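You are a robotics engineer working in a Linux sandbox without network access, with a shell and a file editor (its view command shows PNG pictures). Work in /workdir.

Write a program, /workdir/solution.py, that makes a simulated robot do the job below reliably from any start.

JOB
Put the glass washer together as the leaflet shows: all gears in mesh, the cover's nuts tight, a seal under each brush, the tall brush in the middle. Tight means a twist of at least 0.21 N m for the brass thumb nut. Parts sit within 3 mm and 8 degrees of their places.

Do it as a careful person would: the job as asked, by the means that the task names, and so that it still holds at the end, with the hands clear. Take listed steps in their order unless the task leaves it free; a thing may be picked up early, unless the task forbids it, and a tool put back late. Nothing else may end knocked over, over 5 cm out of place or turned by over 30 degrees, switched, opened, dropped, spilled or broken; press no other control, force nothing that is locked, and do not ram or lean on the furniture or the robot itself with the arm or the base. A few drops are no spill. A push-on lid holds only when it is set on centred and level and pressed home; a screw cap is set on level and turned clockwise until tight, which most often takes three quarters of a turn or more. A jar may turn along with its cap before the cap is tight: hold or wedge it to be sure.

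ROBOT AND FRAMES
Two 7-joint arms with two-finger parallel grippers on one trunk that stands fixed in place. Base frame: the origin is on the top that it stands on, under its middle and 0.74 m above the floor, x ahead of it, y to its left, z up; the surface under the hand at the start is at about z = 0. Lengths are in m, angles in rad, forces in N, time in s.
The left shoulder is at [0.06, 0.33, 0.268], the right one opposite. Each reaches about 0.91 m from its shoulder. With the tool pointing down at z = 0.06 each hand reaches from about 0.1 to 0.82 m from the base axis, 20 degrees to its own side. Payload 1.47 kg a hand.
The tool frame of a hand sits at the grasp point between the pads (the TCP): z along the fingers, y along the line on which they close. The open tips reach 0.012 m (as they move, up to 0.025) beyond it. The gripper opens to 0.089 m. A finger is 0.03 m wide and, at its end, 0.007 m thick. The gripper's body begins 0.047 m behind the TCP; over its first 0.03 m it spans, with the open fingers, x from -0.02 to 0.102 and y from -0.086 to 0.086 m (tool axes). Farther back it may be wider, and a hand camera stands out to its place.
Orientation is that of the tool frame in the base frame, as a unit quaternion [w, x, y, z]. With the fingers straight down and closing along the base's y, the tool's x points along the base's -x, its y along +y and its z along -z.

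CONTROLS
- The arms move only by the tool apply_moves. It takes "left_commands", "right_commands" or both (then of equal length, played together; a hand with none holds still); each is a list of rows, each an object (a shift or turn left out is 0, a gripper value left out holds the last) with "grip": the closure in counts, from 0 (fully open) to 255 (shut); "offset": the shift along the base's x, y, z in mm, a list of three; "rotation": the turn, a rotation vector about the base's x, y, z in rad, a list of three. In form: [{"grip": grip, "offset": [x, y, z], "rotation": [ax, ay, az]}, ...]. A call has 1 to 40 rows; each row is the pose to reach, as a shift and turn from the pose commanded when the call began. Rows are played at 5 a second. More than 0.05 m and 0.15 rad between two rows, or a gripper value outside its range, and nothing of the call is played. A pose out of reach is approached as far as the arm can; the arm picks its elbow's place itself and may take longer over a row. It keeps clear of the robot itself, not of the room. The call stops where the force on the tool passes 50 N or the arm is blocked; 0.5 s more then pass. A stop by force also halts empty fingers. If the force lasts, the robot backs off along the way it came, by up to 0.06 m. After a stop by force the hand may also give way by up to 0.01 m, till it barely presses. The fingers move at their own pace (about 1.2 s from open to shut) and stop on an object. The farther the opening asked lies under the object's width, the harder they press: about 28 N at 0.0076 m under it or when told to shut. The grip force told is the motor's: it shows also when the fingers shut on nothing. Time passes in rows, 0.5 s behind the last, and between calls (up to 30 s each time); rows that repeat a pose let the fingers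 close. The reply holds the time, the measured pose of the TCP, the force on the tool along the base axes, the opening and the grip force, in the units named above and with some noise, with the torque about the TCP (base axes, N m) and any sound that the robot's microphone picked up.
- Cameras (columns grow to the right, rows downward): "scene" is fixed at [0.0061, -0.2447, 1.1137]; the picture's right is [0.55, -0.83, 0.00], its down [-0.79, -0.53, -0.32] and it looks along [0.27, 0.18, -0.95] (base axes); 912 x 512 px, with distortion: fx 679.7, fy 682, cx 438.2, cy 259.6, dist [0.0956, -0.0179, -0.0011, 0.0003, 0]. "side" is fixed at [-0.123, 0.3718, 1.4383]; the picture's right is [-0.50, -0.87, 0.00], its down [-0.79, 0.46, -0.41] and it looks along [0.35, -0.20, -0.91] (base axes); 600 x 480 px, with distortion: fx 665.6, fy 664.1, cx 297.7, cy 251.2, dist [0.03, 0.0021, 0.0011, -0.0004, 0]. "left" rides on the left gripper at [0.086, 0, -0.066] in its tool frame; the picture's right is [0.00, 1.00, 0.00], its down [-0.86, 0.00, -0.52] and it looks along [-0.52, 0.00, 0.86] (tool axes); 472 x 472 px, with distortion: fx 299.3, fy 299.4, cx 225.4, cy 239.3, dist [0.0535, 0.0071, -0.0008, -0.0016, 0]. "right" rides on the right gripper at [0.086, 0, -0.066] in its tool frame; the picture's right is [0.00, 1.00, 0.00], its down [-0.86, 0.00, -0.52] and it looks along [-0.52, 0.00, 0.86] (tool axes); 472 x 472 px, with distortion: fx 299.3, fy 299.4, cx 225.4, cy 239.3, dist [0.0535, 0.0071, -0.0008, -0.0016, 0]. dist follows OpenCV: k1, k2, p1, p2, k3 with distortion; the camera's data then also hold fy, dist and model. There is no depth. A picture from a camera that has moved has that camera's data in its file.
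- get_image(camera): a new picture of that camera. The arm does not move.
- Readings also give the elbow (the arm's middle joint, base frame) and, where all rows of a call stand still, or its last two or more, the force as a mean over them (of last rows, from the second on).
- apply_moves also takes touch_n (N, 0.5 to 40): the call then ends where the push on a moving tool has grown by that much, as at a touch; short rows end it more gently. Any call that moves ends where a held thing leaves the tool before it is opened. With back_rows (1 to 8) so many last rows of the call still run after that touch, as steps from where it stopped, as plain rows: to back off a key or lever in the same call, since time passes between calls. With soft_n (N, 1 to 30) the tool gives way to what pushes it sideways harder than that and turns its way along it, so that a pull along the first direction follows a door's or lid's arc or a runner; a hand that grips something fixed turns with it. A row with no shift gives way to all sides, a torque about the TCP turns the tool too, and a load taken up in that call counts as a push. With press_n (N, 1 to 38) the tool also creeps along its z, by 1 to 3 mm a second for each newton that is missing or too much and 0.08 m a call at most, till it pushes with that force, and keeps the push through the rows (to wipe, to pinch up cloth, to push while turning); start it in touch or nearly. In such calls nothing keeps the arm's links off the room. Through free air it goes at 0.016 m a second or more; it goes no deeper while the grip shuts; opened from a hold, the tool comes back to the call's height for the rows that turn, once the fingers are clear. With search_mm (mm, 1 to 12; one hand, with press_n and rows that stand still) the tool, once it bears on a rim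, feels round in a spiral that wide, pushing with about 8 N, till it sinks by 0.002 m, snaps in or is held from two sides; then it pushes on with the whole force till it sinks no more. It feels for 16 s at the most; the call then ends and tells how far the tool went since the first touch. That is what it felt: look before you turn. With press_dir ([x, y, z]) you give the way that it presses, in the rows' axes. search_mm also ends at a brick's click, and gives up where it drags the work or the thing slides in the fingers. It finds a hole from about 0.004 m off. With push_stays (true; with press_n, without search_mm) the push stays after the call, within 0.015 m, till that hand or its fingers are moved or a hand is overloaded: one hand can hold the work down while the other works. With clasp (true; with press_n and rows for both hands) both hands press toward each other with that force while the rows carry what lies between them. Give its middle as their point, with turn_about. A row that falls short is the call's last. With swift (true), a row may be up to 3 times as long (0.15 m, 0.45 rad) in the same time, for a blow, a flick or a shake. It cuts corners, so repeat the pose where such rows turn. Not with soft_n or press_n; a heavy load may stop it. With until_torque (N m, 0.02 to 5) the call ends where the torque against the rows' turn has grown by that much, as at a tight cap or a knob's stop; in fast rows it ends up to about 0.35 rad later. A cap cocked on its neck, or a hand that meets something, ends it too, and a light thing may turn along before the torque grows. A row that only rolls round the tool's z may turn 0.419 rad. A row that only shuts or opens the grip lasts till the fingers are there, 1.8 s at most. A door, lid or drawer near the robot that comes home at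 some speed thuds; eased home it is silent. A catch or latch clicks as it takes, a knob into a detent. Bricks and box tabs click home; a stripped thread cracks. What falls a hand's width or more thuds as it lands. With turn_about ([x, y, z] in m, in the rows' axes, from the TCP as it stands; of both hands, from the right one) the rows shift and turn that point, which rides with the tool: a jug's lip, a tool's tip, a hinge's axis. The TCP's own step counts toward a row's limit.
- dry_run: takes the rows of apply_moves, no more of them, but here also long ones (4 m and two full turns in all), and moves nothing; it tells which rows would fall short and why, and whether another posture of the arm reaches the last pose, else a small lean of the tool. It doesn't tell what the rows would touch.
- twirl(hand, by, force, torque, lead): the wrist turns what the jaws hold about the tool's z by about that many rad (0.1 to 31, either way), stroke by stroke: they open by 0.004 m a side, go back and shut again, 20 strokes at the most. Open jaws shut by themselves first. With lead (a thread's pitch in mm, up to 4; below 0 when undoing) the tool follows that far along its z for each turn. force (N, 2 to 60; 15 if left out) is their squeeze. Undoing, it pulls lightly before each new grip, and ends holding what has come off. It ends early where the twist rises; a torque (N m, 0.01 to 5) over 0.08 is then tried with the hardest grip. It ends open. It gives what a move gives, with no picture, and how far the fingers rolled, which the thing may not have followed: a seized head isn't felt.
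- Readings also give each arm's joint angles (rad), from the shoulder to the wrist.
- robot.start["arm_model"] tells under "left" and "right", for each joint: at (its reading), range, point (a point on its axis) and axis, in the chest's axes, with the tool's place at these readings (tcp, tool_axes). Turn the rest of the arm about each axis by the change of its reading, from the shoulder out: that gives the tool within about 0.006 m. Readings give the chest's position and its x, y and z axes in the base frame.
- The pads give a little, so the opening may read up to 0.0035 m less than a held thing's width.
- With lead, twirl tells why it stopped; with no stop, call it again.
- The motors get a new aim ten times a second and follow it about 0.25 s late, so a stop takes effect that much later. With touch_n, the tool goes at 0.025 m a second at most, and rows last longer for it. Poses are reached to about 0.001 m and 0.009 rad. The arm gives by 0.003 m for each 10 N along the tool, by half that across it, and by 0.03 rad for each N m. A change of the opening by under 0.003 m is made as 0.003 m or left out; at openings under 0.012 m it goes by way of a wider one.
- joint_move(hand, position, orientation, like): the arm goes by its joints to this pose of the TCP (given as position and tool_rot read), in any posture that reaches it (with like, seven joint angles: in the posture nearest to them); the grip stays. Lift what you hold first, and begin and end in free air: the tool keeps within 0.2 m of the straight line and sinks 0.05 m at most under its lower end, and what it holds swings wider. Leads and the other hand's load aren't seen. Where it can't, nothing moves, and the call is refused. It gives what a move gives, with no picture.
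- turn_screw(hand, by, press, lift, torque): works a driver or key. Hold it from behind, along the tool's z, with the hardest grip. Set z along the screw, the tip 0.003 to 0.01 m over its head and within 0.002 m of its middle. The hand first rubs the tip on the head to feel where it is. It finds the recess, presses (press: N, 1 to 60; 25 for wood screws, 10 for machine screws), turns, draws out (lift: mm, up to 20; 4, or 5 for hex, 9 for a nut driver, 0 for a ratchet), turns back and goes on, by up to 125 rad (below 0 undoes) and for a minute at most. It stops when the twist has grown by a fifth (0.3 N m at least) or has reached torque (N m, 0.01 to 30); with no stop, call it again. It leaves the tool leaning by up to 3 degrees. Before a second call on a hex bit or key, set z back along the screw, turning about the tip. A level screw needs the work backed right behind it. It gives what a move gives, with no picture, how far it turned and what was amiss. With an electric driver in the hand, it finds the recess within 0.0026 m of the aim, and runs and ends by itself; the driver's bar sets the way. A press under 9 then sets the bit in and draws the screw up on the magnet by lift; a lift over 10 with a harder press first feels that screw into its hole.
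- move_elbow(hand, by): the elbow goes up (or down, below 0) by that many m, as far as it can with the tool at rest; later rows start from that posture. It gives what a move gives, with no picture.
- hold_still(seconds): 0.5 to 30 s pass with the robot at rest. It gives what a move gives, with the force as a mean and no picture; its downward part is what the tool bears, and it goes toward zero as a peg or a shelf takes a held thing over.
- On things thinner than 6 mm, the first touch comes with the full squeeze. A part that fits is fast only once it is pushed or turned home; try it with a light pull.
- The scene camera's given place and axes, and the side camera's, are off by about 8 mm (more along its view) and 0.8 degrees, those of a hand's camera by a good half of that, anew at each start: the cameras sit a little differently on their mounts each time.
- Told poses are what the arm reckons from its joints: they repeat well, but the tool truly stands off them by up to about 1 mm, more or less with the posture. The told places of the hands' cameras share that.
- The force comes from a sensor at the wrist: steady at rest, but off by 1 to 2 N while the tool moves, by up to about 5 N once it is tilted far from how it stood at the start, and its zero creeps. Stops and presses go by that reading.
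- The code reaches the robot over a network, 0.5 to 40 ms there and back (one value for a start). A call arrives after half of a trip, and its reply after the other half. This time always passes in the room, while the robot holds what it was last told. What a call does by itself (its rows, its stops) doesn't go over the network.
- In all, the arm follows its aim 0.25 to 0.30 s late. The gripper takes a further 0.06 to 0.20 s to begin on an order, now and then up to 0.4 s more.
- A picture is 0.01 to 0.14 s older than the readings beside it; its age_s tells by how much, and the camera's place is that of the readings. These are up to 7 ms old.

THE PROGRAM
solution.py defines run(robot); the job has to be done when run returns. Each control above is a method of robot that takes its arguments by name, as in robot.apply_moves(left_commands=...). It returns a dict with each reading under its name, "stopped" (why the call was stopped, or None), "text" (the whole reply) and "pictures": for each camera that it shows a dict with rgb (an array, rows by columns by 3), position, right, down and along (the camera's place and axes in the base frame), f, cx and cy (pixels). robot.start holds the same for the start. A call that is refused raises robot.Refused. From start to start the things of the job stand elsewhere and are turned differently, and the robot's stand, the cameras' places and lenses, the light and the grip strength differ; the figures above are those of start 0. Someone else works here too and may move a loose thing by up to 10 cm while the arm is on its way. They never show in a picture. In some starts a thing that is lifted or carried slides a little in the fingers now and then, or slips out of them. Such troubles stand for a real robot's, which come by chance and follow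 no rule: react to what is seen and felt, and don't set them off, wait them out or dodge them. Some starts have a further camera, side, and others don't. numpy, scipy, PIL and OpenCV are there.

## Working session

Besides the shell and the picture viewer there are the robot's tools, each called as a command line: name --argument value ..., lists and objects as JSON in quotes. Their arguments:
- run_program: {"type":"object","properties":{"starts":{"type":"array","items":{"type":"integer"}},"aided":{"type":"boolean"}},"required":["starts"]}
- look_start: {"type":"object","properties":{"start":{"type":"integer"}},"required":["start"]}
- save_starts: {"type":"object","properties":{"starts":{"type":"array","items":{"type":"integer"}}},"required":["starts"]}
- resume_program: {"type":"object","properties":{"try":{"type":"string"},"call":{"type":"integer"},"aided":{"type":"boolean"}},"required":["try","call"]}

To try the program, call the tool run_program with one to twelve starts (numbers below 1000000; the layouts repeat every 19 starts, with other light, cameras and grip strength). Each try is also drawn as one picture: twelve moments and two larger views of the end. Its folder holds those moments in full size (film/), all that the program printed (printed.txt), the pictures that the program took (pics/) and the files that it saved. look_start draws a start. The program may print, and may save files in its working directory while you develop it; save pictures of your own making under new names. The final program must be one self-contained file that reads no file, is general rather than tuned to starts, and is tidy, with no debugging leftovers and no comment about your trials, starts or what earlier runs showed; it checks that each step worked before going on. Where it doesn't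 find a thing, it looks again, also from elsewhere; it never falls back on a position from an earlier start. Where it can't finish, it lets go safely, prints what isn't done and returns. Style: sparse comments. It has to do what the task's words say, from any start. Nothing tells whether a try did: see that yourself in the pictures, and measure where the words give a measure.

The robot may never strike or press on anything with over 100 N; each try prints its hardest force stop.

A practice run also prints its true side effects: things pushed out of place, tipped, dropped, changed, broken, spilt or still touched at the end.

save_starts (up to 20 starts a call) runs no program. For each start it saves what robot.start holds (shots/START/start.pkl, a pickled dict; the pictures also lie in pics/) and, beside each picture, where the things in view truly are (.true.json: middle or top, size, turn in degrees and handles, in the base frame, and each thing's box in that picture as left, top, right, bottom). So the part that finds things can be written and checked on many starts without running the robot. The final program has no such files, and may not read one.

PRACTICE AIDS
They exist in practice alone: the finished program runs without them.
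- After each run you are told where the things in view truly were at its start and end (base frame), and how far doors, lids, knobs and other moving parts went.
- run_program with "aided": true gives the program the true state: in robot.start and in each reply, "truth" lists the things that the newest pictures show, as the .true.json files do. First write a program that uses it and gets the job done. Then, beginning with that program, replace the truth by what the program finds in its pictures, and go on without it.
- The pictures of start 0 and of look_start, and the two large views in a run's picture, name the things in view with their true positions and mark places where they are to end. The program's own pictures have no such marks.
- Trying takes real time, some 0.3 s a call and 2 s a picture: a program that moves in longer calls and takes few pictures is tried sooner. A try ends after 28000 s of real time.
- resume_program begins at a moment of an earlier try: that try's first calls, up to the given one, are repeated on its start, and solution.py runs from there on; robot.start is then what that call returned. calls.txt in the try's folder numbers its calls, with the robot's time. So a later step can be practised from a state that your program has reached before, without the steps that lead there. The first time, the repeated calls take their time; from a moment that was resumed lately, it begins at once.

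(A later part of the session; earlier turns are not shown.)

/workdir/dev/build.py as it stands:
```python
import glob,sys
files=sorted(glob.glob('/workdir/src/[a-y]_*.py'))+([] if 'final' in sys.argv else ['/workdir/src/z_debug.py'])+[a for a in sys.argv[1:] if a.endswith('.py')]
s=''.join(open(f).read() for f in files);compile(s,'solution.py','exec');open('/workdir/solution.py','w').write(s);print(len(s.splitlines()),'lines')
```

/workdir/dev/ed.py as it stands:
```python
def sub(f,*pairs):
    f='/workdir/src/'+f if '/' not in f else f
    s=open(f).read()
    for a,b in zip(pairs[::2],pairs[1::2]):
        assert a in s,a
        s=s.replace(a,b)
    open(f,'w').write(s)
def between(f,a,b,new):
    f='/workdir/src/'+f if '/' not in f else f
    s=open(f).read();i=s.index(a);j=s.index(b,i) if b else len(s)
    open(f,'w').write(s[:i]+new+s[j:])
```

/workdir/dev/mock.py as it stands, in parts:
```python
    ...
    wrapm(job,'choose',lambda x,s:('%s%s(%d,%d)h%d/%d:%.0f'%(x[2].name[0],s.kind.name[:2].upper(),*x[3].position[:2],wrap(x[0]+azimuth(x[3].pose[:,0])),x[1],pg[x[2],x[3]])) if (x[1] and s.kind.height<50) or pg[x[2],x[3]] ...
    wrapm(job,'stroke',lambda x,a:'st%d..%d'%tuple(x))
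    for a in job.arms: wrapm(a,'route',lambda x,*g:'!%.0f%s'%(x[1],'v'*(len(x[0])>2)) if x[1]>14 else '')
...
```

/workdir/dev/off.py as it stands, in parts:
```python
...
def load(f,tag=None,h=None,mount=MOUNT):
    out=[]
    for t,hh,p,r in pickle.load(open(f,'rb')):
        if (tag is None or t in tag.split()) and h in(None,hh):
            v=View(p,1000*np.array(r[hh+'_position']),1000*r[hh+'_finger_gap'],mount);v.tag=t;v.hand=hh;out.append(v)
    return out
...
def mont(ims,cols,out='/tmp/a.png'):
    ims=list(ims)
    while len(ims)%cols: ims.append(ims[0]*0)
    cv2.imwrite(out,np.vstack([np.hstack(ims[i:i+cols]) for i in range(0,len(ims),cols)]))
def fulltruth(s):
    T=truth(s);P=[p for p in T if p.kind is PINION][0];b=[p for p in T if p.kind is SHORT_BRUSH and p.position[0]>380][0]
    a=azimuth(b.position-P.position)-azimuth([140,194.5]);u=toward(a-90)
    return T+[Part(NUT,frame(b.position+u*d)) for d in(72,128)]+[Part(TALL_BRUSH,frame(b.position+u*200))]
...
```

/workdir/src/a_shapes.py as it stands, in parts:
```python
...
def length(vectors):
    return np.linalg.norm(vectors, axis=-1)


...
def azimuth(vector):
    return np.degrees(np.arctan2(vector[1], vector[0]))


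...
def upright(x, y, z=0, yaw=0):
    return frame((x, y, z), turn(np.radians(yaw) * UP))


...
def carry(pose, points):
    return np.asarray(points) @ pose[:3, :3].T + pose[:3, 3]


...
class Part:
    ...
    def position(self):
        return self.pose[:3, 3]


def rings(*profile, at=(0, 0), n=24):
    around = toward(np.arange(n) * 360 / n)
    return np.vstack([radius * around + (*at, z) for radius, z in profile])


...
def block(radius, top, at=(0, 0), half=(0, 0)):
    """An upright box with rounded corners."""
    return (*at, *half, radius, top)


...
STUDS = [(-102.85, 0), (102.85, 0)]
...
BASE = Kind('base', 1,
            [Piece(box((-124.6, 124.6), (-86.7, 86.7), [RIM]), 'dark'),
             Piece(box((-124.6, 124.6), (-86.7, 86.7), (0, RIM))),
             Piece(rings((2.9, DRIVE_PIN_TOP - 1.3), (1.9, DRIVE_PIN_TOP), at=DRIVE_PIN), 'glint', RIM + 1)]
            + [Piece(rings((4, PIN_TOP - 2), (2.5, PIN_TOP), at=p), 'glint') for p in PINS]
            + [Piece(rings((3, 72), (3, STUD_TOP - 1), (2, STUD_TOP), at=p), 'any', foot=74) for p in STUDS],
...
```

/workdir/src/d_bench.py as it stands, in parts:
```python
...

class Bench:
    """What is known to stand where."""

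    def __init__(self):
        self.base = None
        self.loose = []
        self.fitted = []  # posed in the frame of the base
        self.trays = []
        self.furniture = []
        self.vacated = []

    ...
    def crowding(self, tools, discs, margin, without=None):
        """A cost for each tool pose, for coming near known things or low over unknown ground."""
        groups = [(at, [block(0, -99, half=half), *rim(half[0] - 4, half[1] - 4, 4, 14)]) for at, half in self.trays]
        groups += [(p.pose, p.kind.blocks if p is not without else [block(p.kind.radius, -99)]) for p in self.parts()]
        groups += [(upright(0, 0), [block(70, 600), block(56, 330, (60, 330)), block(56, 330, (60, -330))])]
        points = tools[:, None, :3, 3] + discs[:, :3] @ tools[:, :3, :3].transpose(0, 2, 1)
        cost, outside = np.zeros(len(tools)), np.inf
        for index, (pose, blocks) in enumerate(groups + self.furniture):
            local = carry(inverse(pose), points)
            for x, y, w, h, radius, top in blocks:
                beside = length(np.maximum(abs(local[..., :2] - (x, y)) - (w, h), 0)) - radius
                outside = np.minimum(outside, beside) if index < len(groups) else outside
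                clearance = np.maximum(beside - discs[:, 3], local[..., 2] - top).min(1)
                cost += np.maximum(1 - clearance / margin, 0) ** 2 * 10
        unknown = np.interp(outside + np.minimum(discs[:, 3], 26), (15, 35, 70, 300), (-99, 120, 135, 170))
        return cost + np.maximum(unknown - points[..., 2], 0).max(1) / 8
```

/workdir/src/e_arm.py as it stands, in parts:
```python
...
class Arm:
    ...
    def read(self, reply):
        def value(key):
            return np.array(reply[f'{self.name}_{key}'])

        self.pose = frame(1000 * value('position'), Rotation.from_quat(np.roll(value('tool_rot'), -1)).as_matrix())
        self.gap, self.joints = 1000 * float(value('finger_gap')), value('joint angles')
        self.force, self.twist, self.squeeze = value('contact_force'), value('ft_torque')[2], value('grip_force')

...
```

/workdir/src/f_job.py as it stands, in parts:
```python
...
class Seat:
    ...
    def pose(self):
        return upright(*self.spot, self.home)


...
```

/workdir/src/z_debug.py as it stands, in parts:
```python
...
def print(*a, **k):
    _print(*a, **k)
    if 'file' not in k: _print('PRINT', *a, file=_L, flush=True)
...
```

```bash
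cd /workdir; sed -i "s/lambda x,a:'st%d/lambda x,*a:'st%d/" dev/mock.py; export OMP_NUM_THREADS=1 OPENBLAS_NUM_THREADS=1; cd dev; (python mock.py 0 1 2  > /tmp/m1.txt 2>&1 &  python mock.py 13 15 18 > /tmp/m2.txt 2>&1; wait); cat /tmp/m1.txt /tmp/m2.txt
```

```text
0 22s [501. 537.] 663 610 (0, 'l', '-', array([367., 135., 301.]), array([ 0.7, -0.7, -0. ,  2.5, -0.3,  1. ,  0.9])) st130..-130 rNU(460,-321)h-125/0:12 st130..-130 rSE(388,-402)h53/15:18
1 22s [628. 532.] 649 603 (1, 'l', 'short brush', array([261., 236., 122.]), array([ 0.4, -0.8,  0. ,  3. ,  0. ,  0.9, -0.1])) !18v st130..-130 rNU(469,-288)h-50/0:12 st130..-130 rSE(387,-158)h-44/0:10 rSE(408,-377)h65/15:18
2 21s [490. 555.] 622 603 (0, 'r', 'gear', array([ 242., -193.,   80.]), array([-0. , -0.8,  0.9,  3. ,  0.8,  0.9,  0. ])) !16v st80..-130 rNU(477,-300)h-120/0:12 st130..-130 rSE(412,-387)h58/15:18
13 21s [576. 502.] 751 507 (0, 'r', 'pinion', array([ 272., -279.,   40.]), array([-0.8, -1.2,  1.4,  3. ,  1.3,  1.3, -0.3])) st130..-130 rNU(408,-207)h-55/0:12 st130..-130 rSE(342,-293)h-22/0:27
15 24s [513. 575.] 640 601 (0, 'r', 'tall brush', array([ 379., -139.,  368.]), array([ 0.7, -0.7, -0. ,  2.4, -0.4,  1.1,  0.8])) !17v st130..-130 rNU(425,-296)h65/-15:15 !19 st0..0 !23 rSE(360,-383)h63/15:19
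18 20s [490. 497.] 790 503 (0, 'l', '-', array([367., 135., 301.]), array([ 0.7, -0.7,  0. ,  2.5, -0.3,  1. ,  0.9])) st130..-130 rNU(492,-205)h-55/0:11 st130..-130 rSE(426,-290)h62/15:18
```

```bash
cd /workdir; cat > /tmp/t2.py <<'E'
exec(open('/workdir/dev/off.py').read())
for s in range(19):
    T=fulltruth(s);B=[p for p in T if p.kind is BASE][0]
    st=carry(B.pose,[(*q,0) for q in STUDS])
    print(s,B.position[:2].round(),round(azimuth(B.pose[:,0])),[(p.kind.name[:2],p.position.round().tolist(),round(min(length(st[:,:2]-p.position[:2])))) for p in T if p.kind.height>80 and p.kind is not BASE and min(length(st[:,:2]-p.position[:2]))<190])
E
python /tmp/t2.py
```

```text
0 [280.  54.] 173 [('sh', [235.0, 233.0, 5.0], 176)]
1 [307.  24.] 163 [('sh', [261.0, 236.0, 5.0], 189), ('sh', [457.0, -161.0, 5.0], 163)]
2 [273.  15.] 5 []
3 [321. 128.] -160 []
4 [308.   3.] -178 [('sh', [206.0, 181.0, 5.0], 182)]
5 [280. -69.] 15 []
6 [292. 150.] -88 [('ge', [237.0, -50.0, 5.0], 114), ('sh', [234.0, 368.0, 5.0], 127), ('ge', [327.0, -50.0, 5.0], 102)]
7 [389.  51.] 0 [('sh', [509.0, -130.0, 5.0], 182)]
8 [292.  34.] -16 [('sh', [238.0, 236.0, 5.0], 179)]
9 [274. 153.] 177 [('sh', [255.0, 327.0, 5.0], 188)]
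10 [243.  67.] 21 [('ge', [192.0, -139.0, 5.0], 175)]
11 [366.  13.] -90 [('ge', [232.0, -191.0, 5.0], 168), ('sh', [254.0, 242.0, 5.0], 169), ('ge', [322.0, -188.0, 5.0], 108), ('sh', [462.0, -178.0, 5.0], 130)]
12 [310. 113.] 169 [('sh', [455.0, -89.0, 5.0], 188)]
13 [248. 125.] 14 []
14 [293. 147.] -91 [('ge', [190.0, -48.0, 5.0], 137), ('sh', [206.0, 386.0, 5.0], 163), ('ge', [280.0, -48.0, 5.0], 93), ('sh', [420.0, -41.0, 5.0], 154), ('ge', [280.0, -141.0, 5.0], 186)]
15 [233.  19.] -176 []
16 [340. -74.] -95 [('ge', [240.0, -298.0, 5.0], 152), ('sh', [255.0, 127.0, 5.0], 136), ('ge', [330.0, -298.0, 5.0], 122), ('sh', [470.0, -291.0, 5.0], 180)]
17 [283.   9.] 154 [('sh', [238.0, 230.0, 5.0], 182), ('ge', [330.0, -198.0, 5.0], 168), ('sh', [470.0, -191.0, 5.0], 181)]
18 [359. 131.] 175 []
```

```bash
cd /workdir; ls shots/15/pics shots/13/pics; ls runs/009_start15 runs/009_start15/film | head -40
```

```text
shots/13/pics:
000_left.json
000_left.png
000_left.true.json
000_right.json
000_right.png
000_right.true.json
000_scene.json
000_scene.png
000_scene.true.json
000_side.json
000_side.png
000_side.true.json

shots/15/pics:
000_left.json
000_left.png
000_left.true.json
000_right.json
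000_right.png
000_right.true.json
000_scene.json
000_scene.png
000_scene.true.json
000_side.json
000_side.png
000_side.true.json
runs/009_start15:
calls.txt
film
film.png
log.pkl
pics
printed.txt
solution.py

runs/009_start15/film:
00_0s.png
01_6s.png
02_12s.png
03_18s.png
04_25s.png
05_33s.png
06_41s.png
07_46s.png
08_53s.png
09_59s.png
10_66s.png
11_71s.png
```

look_start --start 15

```text
time: 0.0
left_position: [0.3856, 0.0682, 0.2808]
left_tool_rot: [0.0, -0.001, 1.0, 0.0]
left_contact_force: [0.0, 0.0, 0.0]
left_ft_torque: [0.0, 0.0, 0.0]
left_finger_gap: 0.0888
left_grip_force: 0.0
left_joint angles: [0.693, -0.201, -0.014, 2.103, -0.003, 1.239, -2.461]
left_elbow: [0.0551, 0.3348, 0.5661]
right_position: [0.3864, -0.2538, 0.315]
right_tool_rot: [0.0, -0.002, 1.0, 0.0]
right_contact_force: [0.0, 0.0, 0.0]
right_ft_torque: [0.0, 0.0, 0.0]
right_finger_gap: 0.0888
right_grip_force: 0.0
right_joint angles: [1.286, -0.75, -0.742, 2.225, -0.48, 1.525, -2.424]
right_elbow: [0.046, -0.505, 0.509]
chest position: [0.0, 0.0, 0.2679]
chest axes: [[1.0, 0.0004, 0.0], [-0.0004, 1.0, 0.0], [0.0, 0.0, 1.0]]
head pan, tilt: [-0.014, 1.108]
pictures: runs/011_start15/pics/000_scene.png, runs/011_start15/pics/000_right.png, runs/011_start15/pics/000_left.png, runs/011_start15/pics/000_side.png
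```

```bash
cd /workdir; python - <<'E'
import cv2,numpy as np
a=cv2.imread('runs/011_start15/pics/000_scene.png');b=cv2.imread('runs/009_start15/film/06_41s.png');print(a.shape,b.shape)
b=cv2.resize(b,(a.shape[1],int(b.shape[0]*a.shape[1]/b.shape[1])))
cv2.imwrite('/tmp/a.png',np.vstack([a,b]))
E
```

```text
(512, 912, 3) (400, 640, 3)
```

View /tmp/a.png

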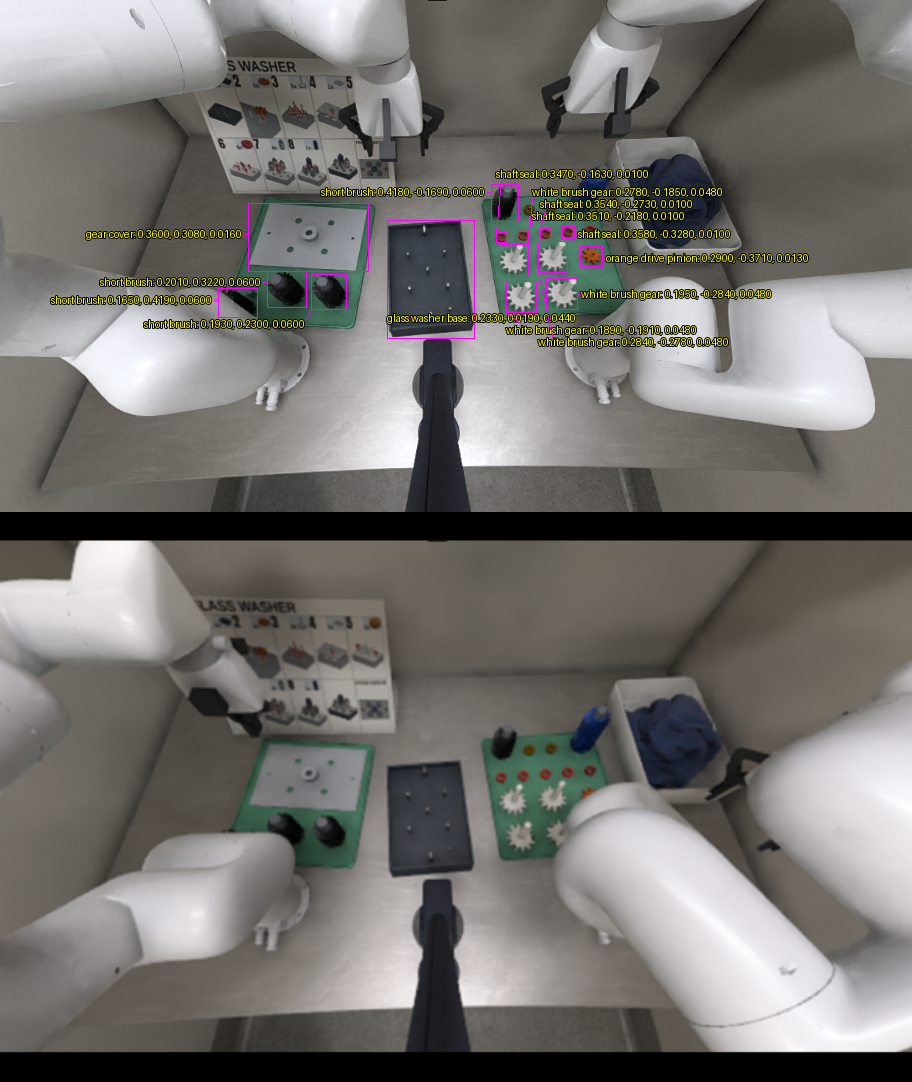

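```bash
cd /workdir; cat > /tmp/t2.py <<'E'
exec(open('/workdir/dev/off.py').read())
ims=[]
for f in ['shots/15/pics/000_scene','shots/15/pics/000_side','shots/13/pics/000_scene','shots/13/pics/000_side','shots/10/pics/000_scene','shots/0/pics/000_scene']:
    j=json.load(open(f+'.json'));im=cv2.imread(f+'.png');print(f,j['position'])
    R=np.array([j['right'],j['down'],j['along']]);c=np.array(j['position'])*1000
    def P(X): 
        return cv2.projectPoints((np.array(X,float)-c)@R.T,np.zeros(3),np.zeros(3),np.array([[j['f'],0,j['cx']],[0,j.get('fy',j['f']),j['cy']],[0,0,1]]),np.array(j.get('dist',[0]*5),float))[0][:,0]
    for z,col in ((0,(0,0,255)),(268,(0,255,0)),(600,(255,255,0))):
        for q in P(np.vstack([rings((70,z)),[(0,0,z)]])): cv2.circle(im,tuple(int(a) for a in np.clip(q,-999,2999)),1,col,-1)
    o=np.zeros((512,760,3),np.uint8);im=im[:512,max(0,im.shape[1]//2-380):][:,:760];o[:im.shape[0],:im.shape[1]]=im;ims.append(o)
mont(ims,2)
E
python /tmp/t2.py
```

```text
shots/15/pics/000_scene [-0.0928, -0.001, 0.7783]
shots/15/pics/000_side [-0.0135, -0.0434, 1.1924]
shots/13/pics/000_scene [-0.0455, 0.399, 1.1312]
shots/13/pics/000_side [-0.1104, -0.2071, 1.4575]
shots/10/pics/000_scene [0.0341, 0.3191, 1.1161]
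shots/0/pics/000_scene [0.0061, -0.2447, 1.1137]
```

View /tmp/a.png

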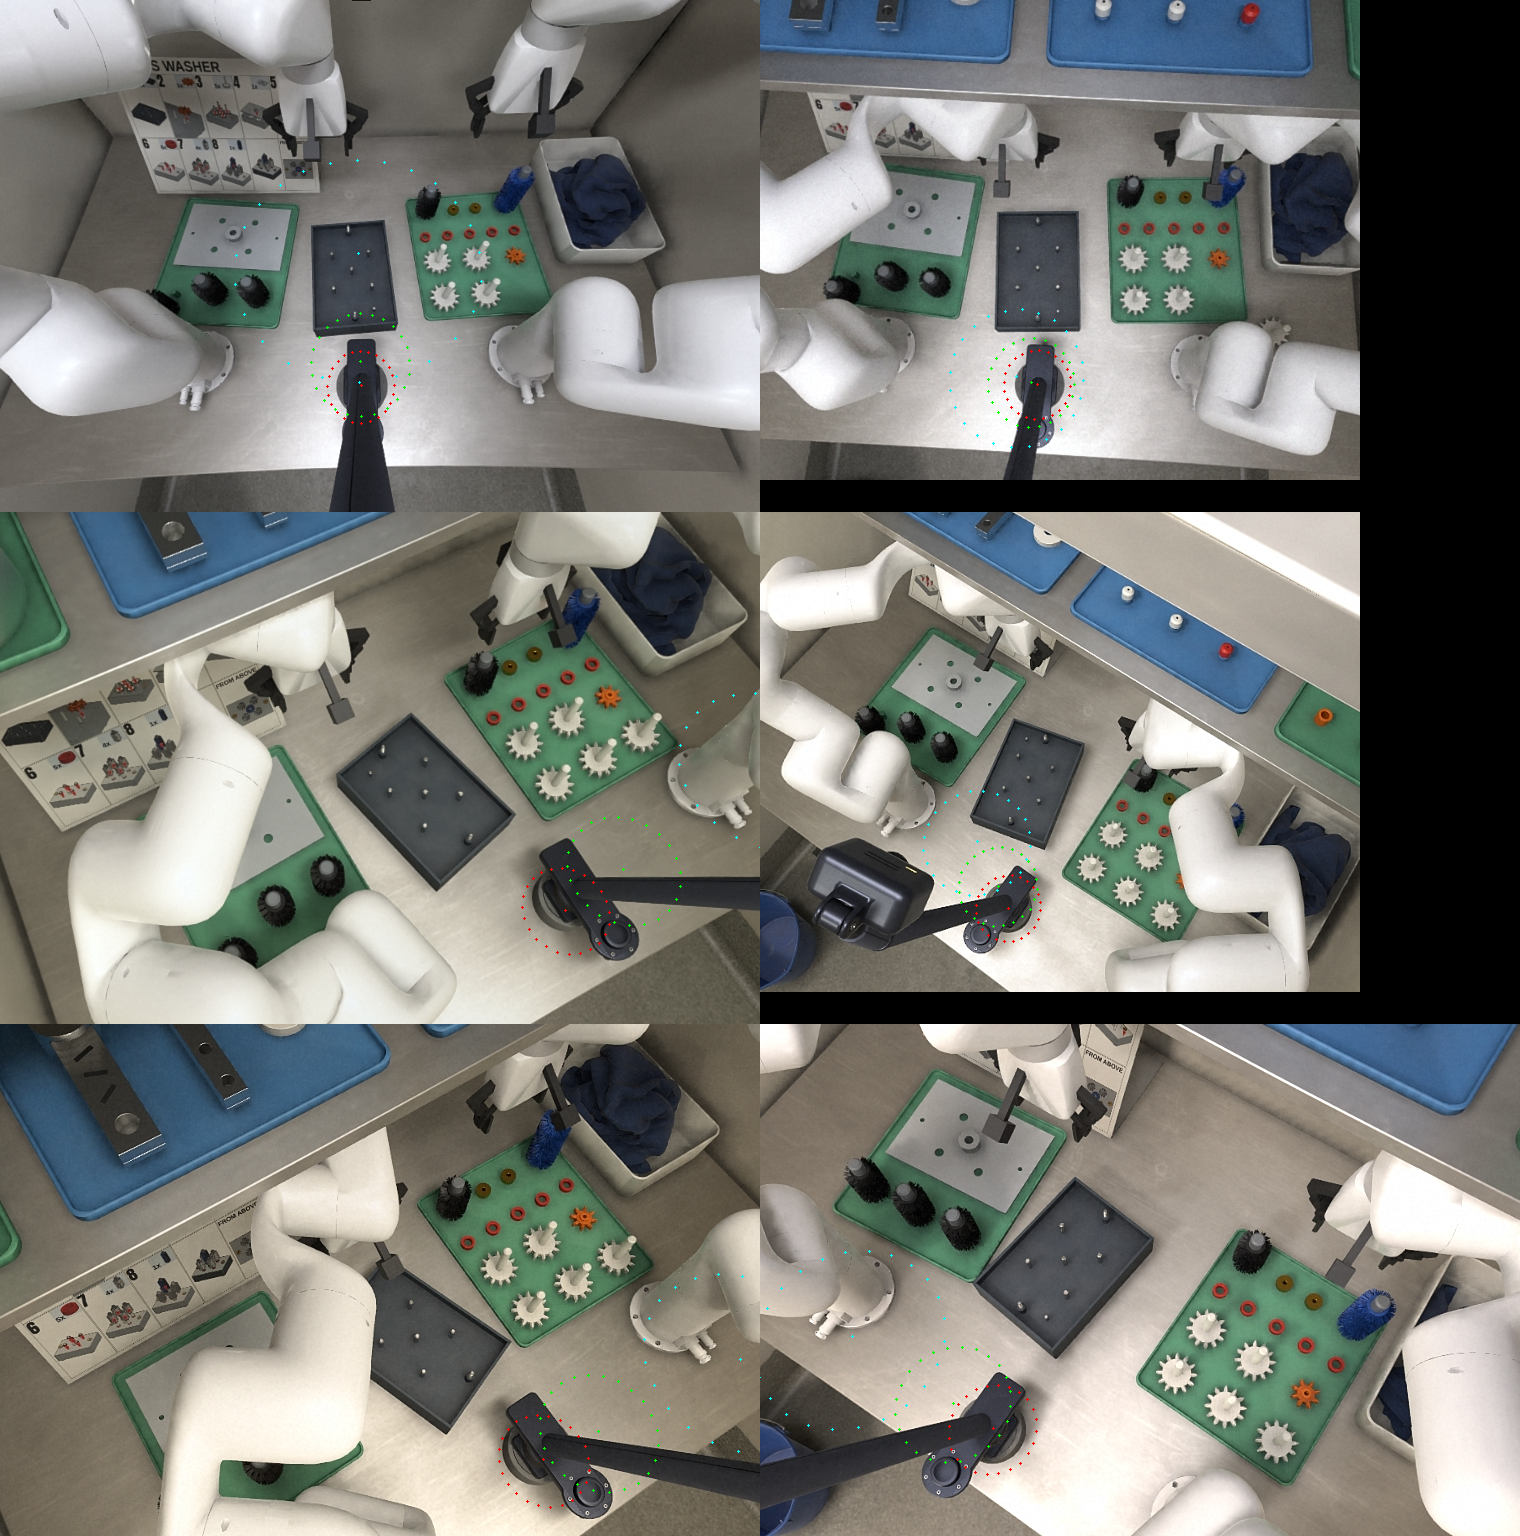

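```bash
cd /workdir; cat > /tmp/e.py <<'E'
exec(open('/workdir/dev/ed.py').read())
sub('d_bench.py',"[(upright(0, 0), [block(70, 600), block(56, 330, (60, 330)), block(56, 330, (60, -330))])]","[(upright(0, 0), TRUNK)]",
"\n\nclass Bench:","TRUNK = [block(30, 80, half=(55, 0)), block(25, 600), block(56, 330, (60, 330)), block(56, 330, (60, -330))]\n\n\nclass Bench:")
E
python /tmp/e.py; head -12 src/d_bench.py; export OMP_NUM_THREADS=1 OPENBLAS_NUM_THREADS=1; cd dev; (python mock.py 6 11 15  > /tmp/m1.txt 2>&1 &  python mock.py 14 16 10 > /tmp/m2.txt 2>&1; wait); cat /tmp/m1.txt /tmp/m2.txt; cd ..; python dev/build.py
```

```text
# ---------------------------------------------------------------- the bench

NICHE_WIDTH, NICHE_FRONT, NICHE_HEIGHT = 490, 300, 602  # room that the arms may count on, before they see more
TRUNK = [block(30, 80, half=(55, 0)), block(25, 600), block(56, 330, (60, 330)), block(56, 330, (60, -330))]


class Bench:
    """What is known to stand where."""

    def __init__(self):
6 20s [545. 491.] 783 490 (1, 'r', 'tall brush', array([331.,  -2., 376.]), array([ 0.6, -0.6,  0.2,  2.4,  0.3,  0.8, -0.4])) !19v st130..-130 rNU(466,-169)h-55/0:13 st130..-130 rSE(397,-252)h60/15:21
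11 21s [490. 556.] 690 599 (2, 'l', 'short brush', array([340., 107., 285.]), array([ 0.7, -0.2, -0. ,  2. , -0. ,  1.5, -0.2])) !15v st130..-130 rNU(464,-305)h-55/0:11 st130..-130 rSE(392,-169)h-48/0:10 rSE(397,-389)h56/15:18
15 21s [513. 575.] 640 601 (0, 'r', 'tall brush', array([ 379., -139.,  368.]), array([ 0.7, -0.7, -0. ,  2.4, -0.4,  1.1,  0.8])) !17v st130..-130 rNU(425,-296)h-120/0:13 st90..-130 rSE(360,-383)h63/15:19
14 19s [542. 488.] 793 490 (0, 'l', '-', array([367., 135., 301.]), array([ 0.7, -0.7, -0. ,  2.5, -0.3,  1. ,  0.9])) !14v st130..-130 rNU(419,-168)h-55/0:13 st130..-130 rSE(350,-31)h-50/0:11 rSE(349,-251)h-25/0:26
16 20s [528. 548.] 534 706 (1, 'r', 'seal', array([ 401., -281.,  169.]), array([ 0.1, -0.4, -0. ,  2.6,  0. ,  0.9, -2.9])) !18v st130..-130 rNU(469,-418)h-55/0:13 st130..-130 rSE(399,-501)h54/15:18
10 20s [538. 544.] 686 551 (0, 'r', 'gear', array([ 189., -232.,   83.]), array([-0. , -0.9,  0.8,  3. ,  0.6,  1.2, -0.4])) st130..-130 rNU(419,-262)h-125/0:13 st130..-130 rSE(348,-344)h58/15:24
1340 lines
```

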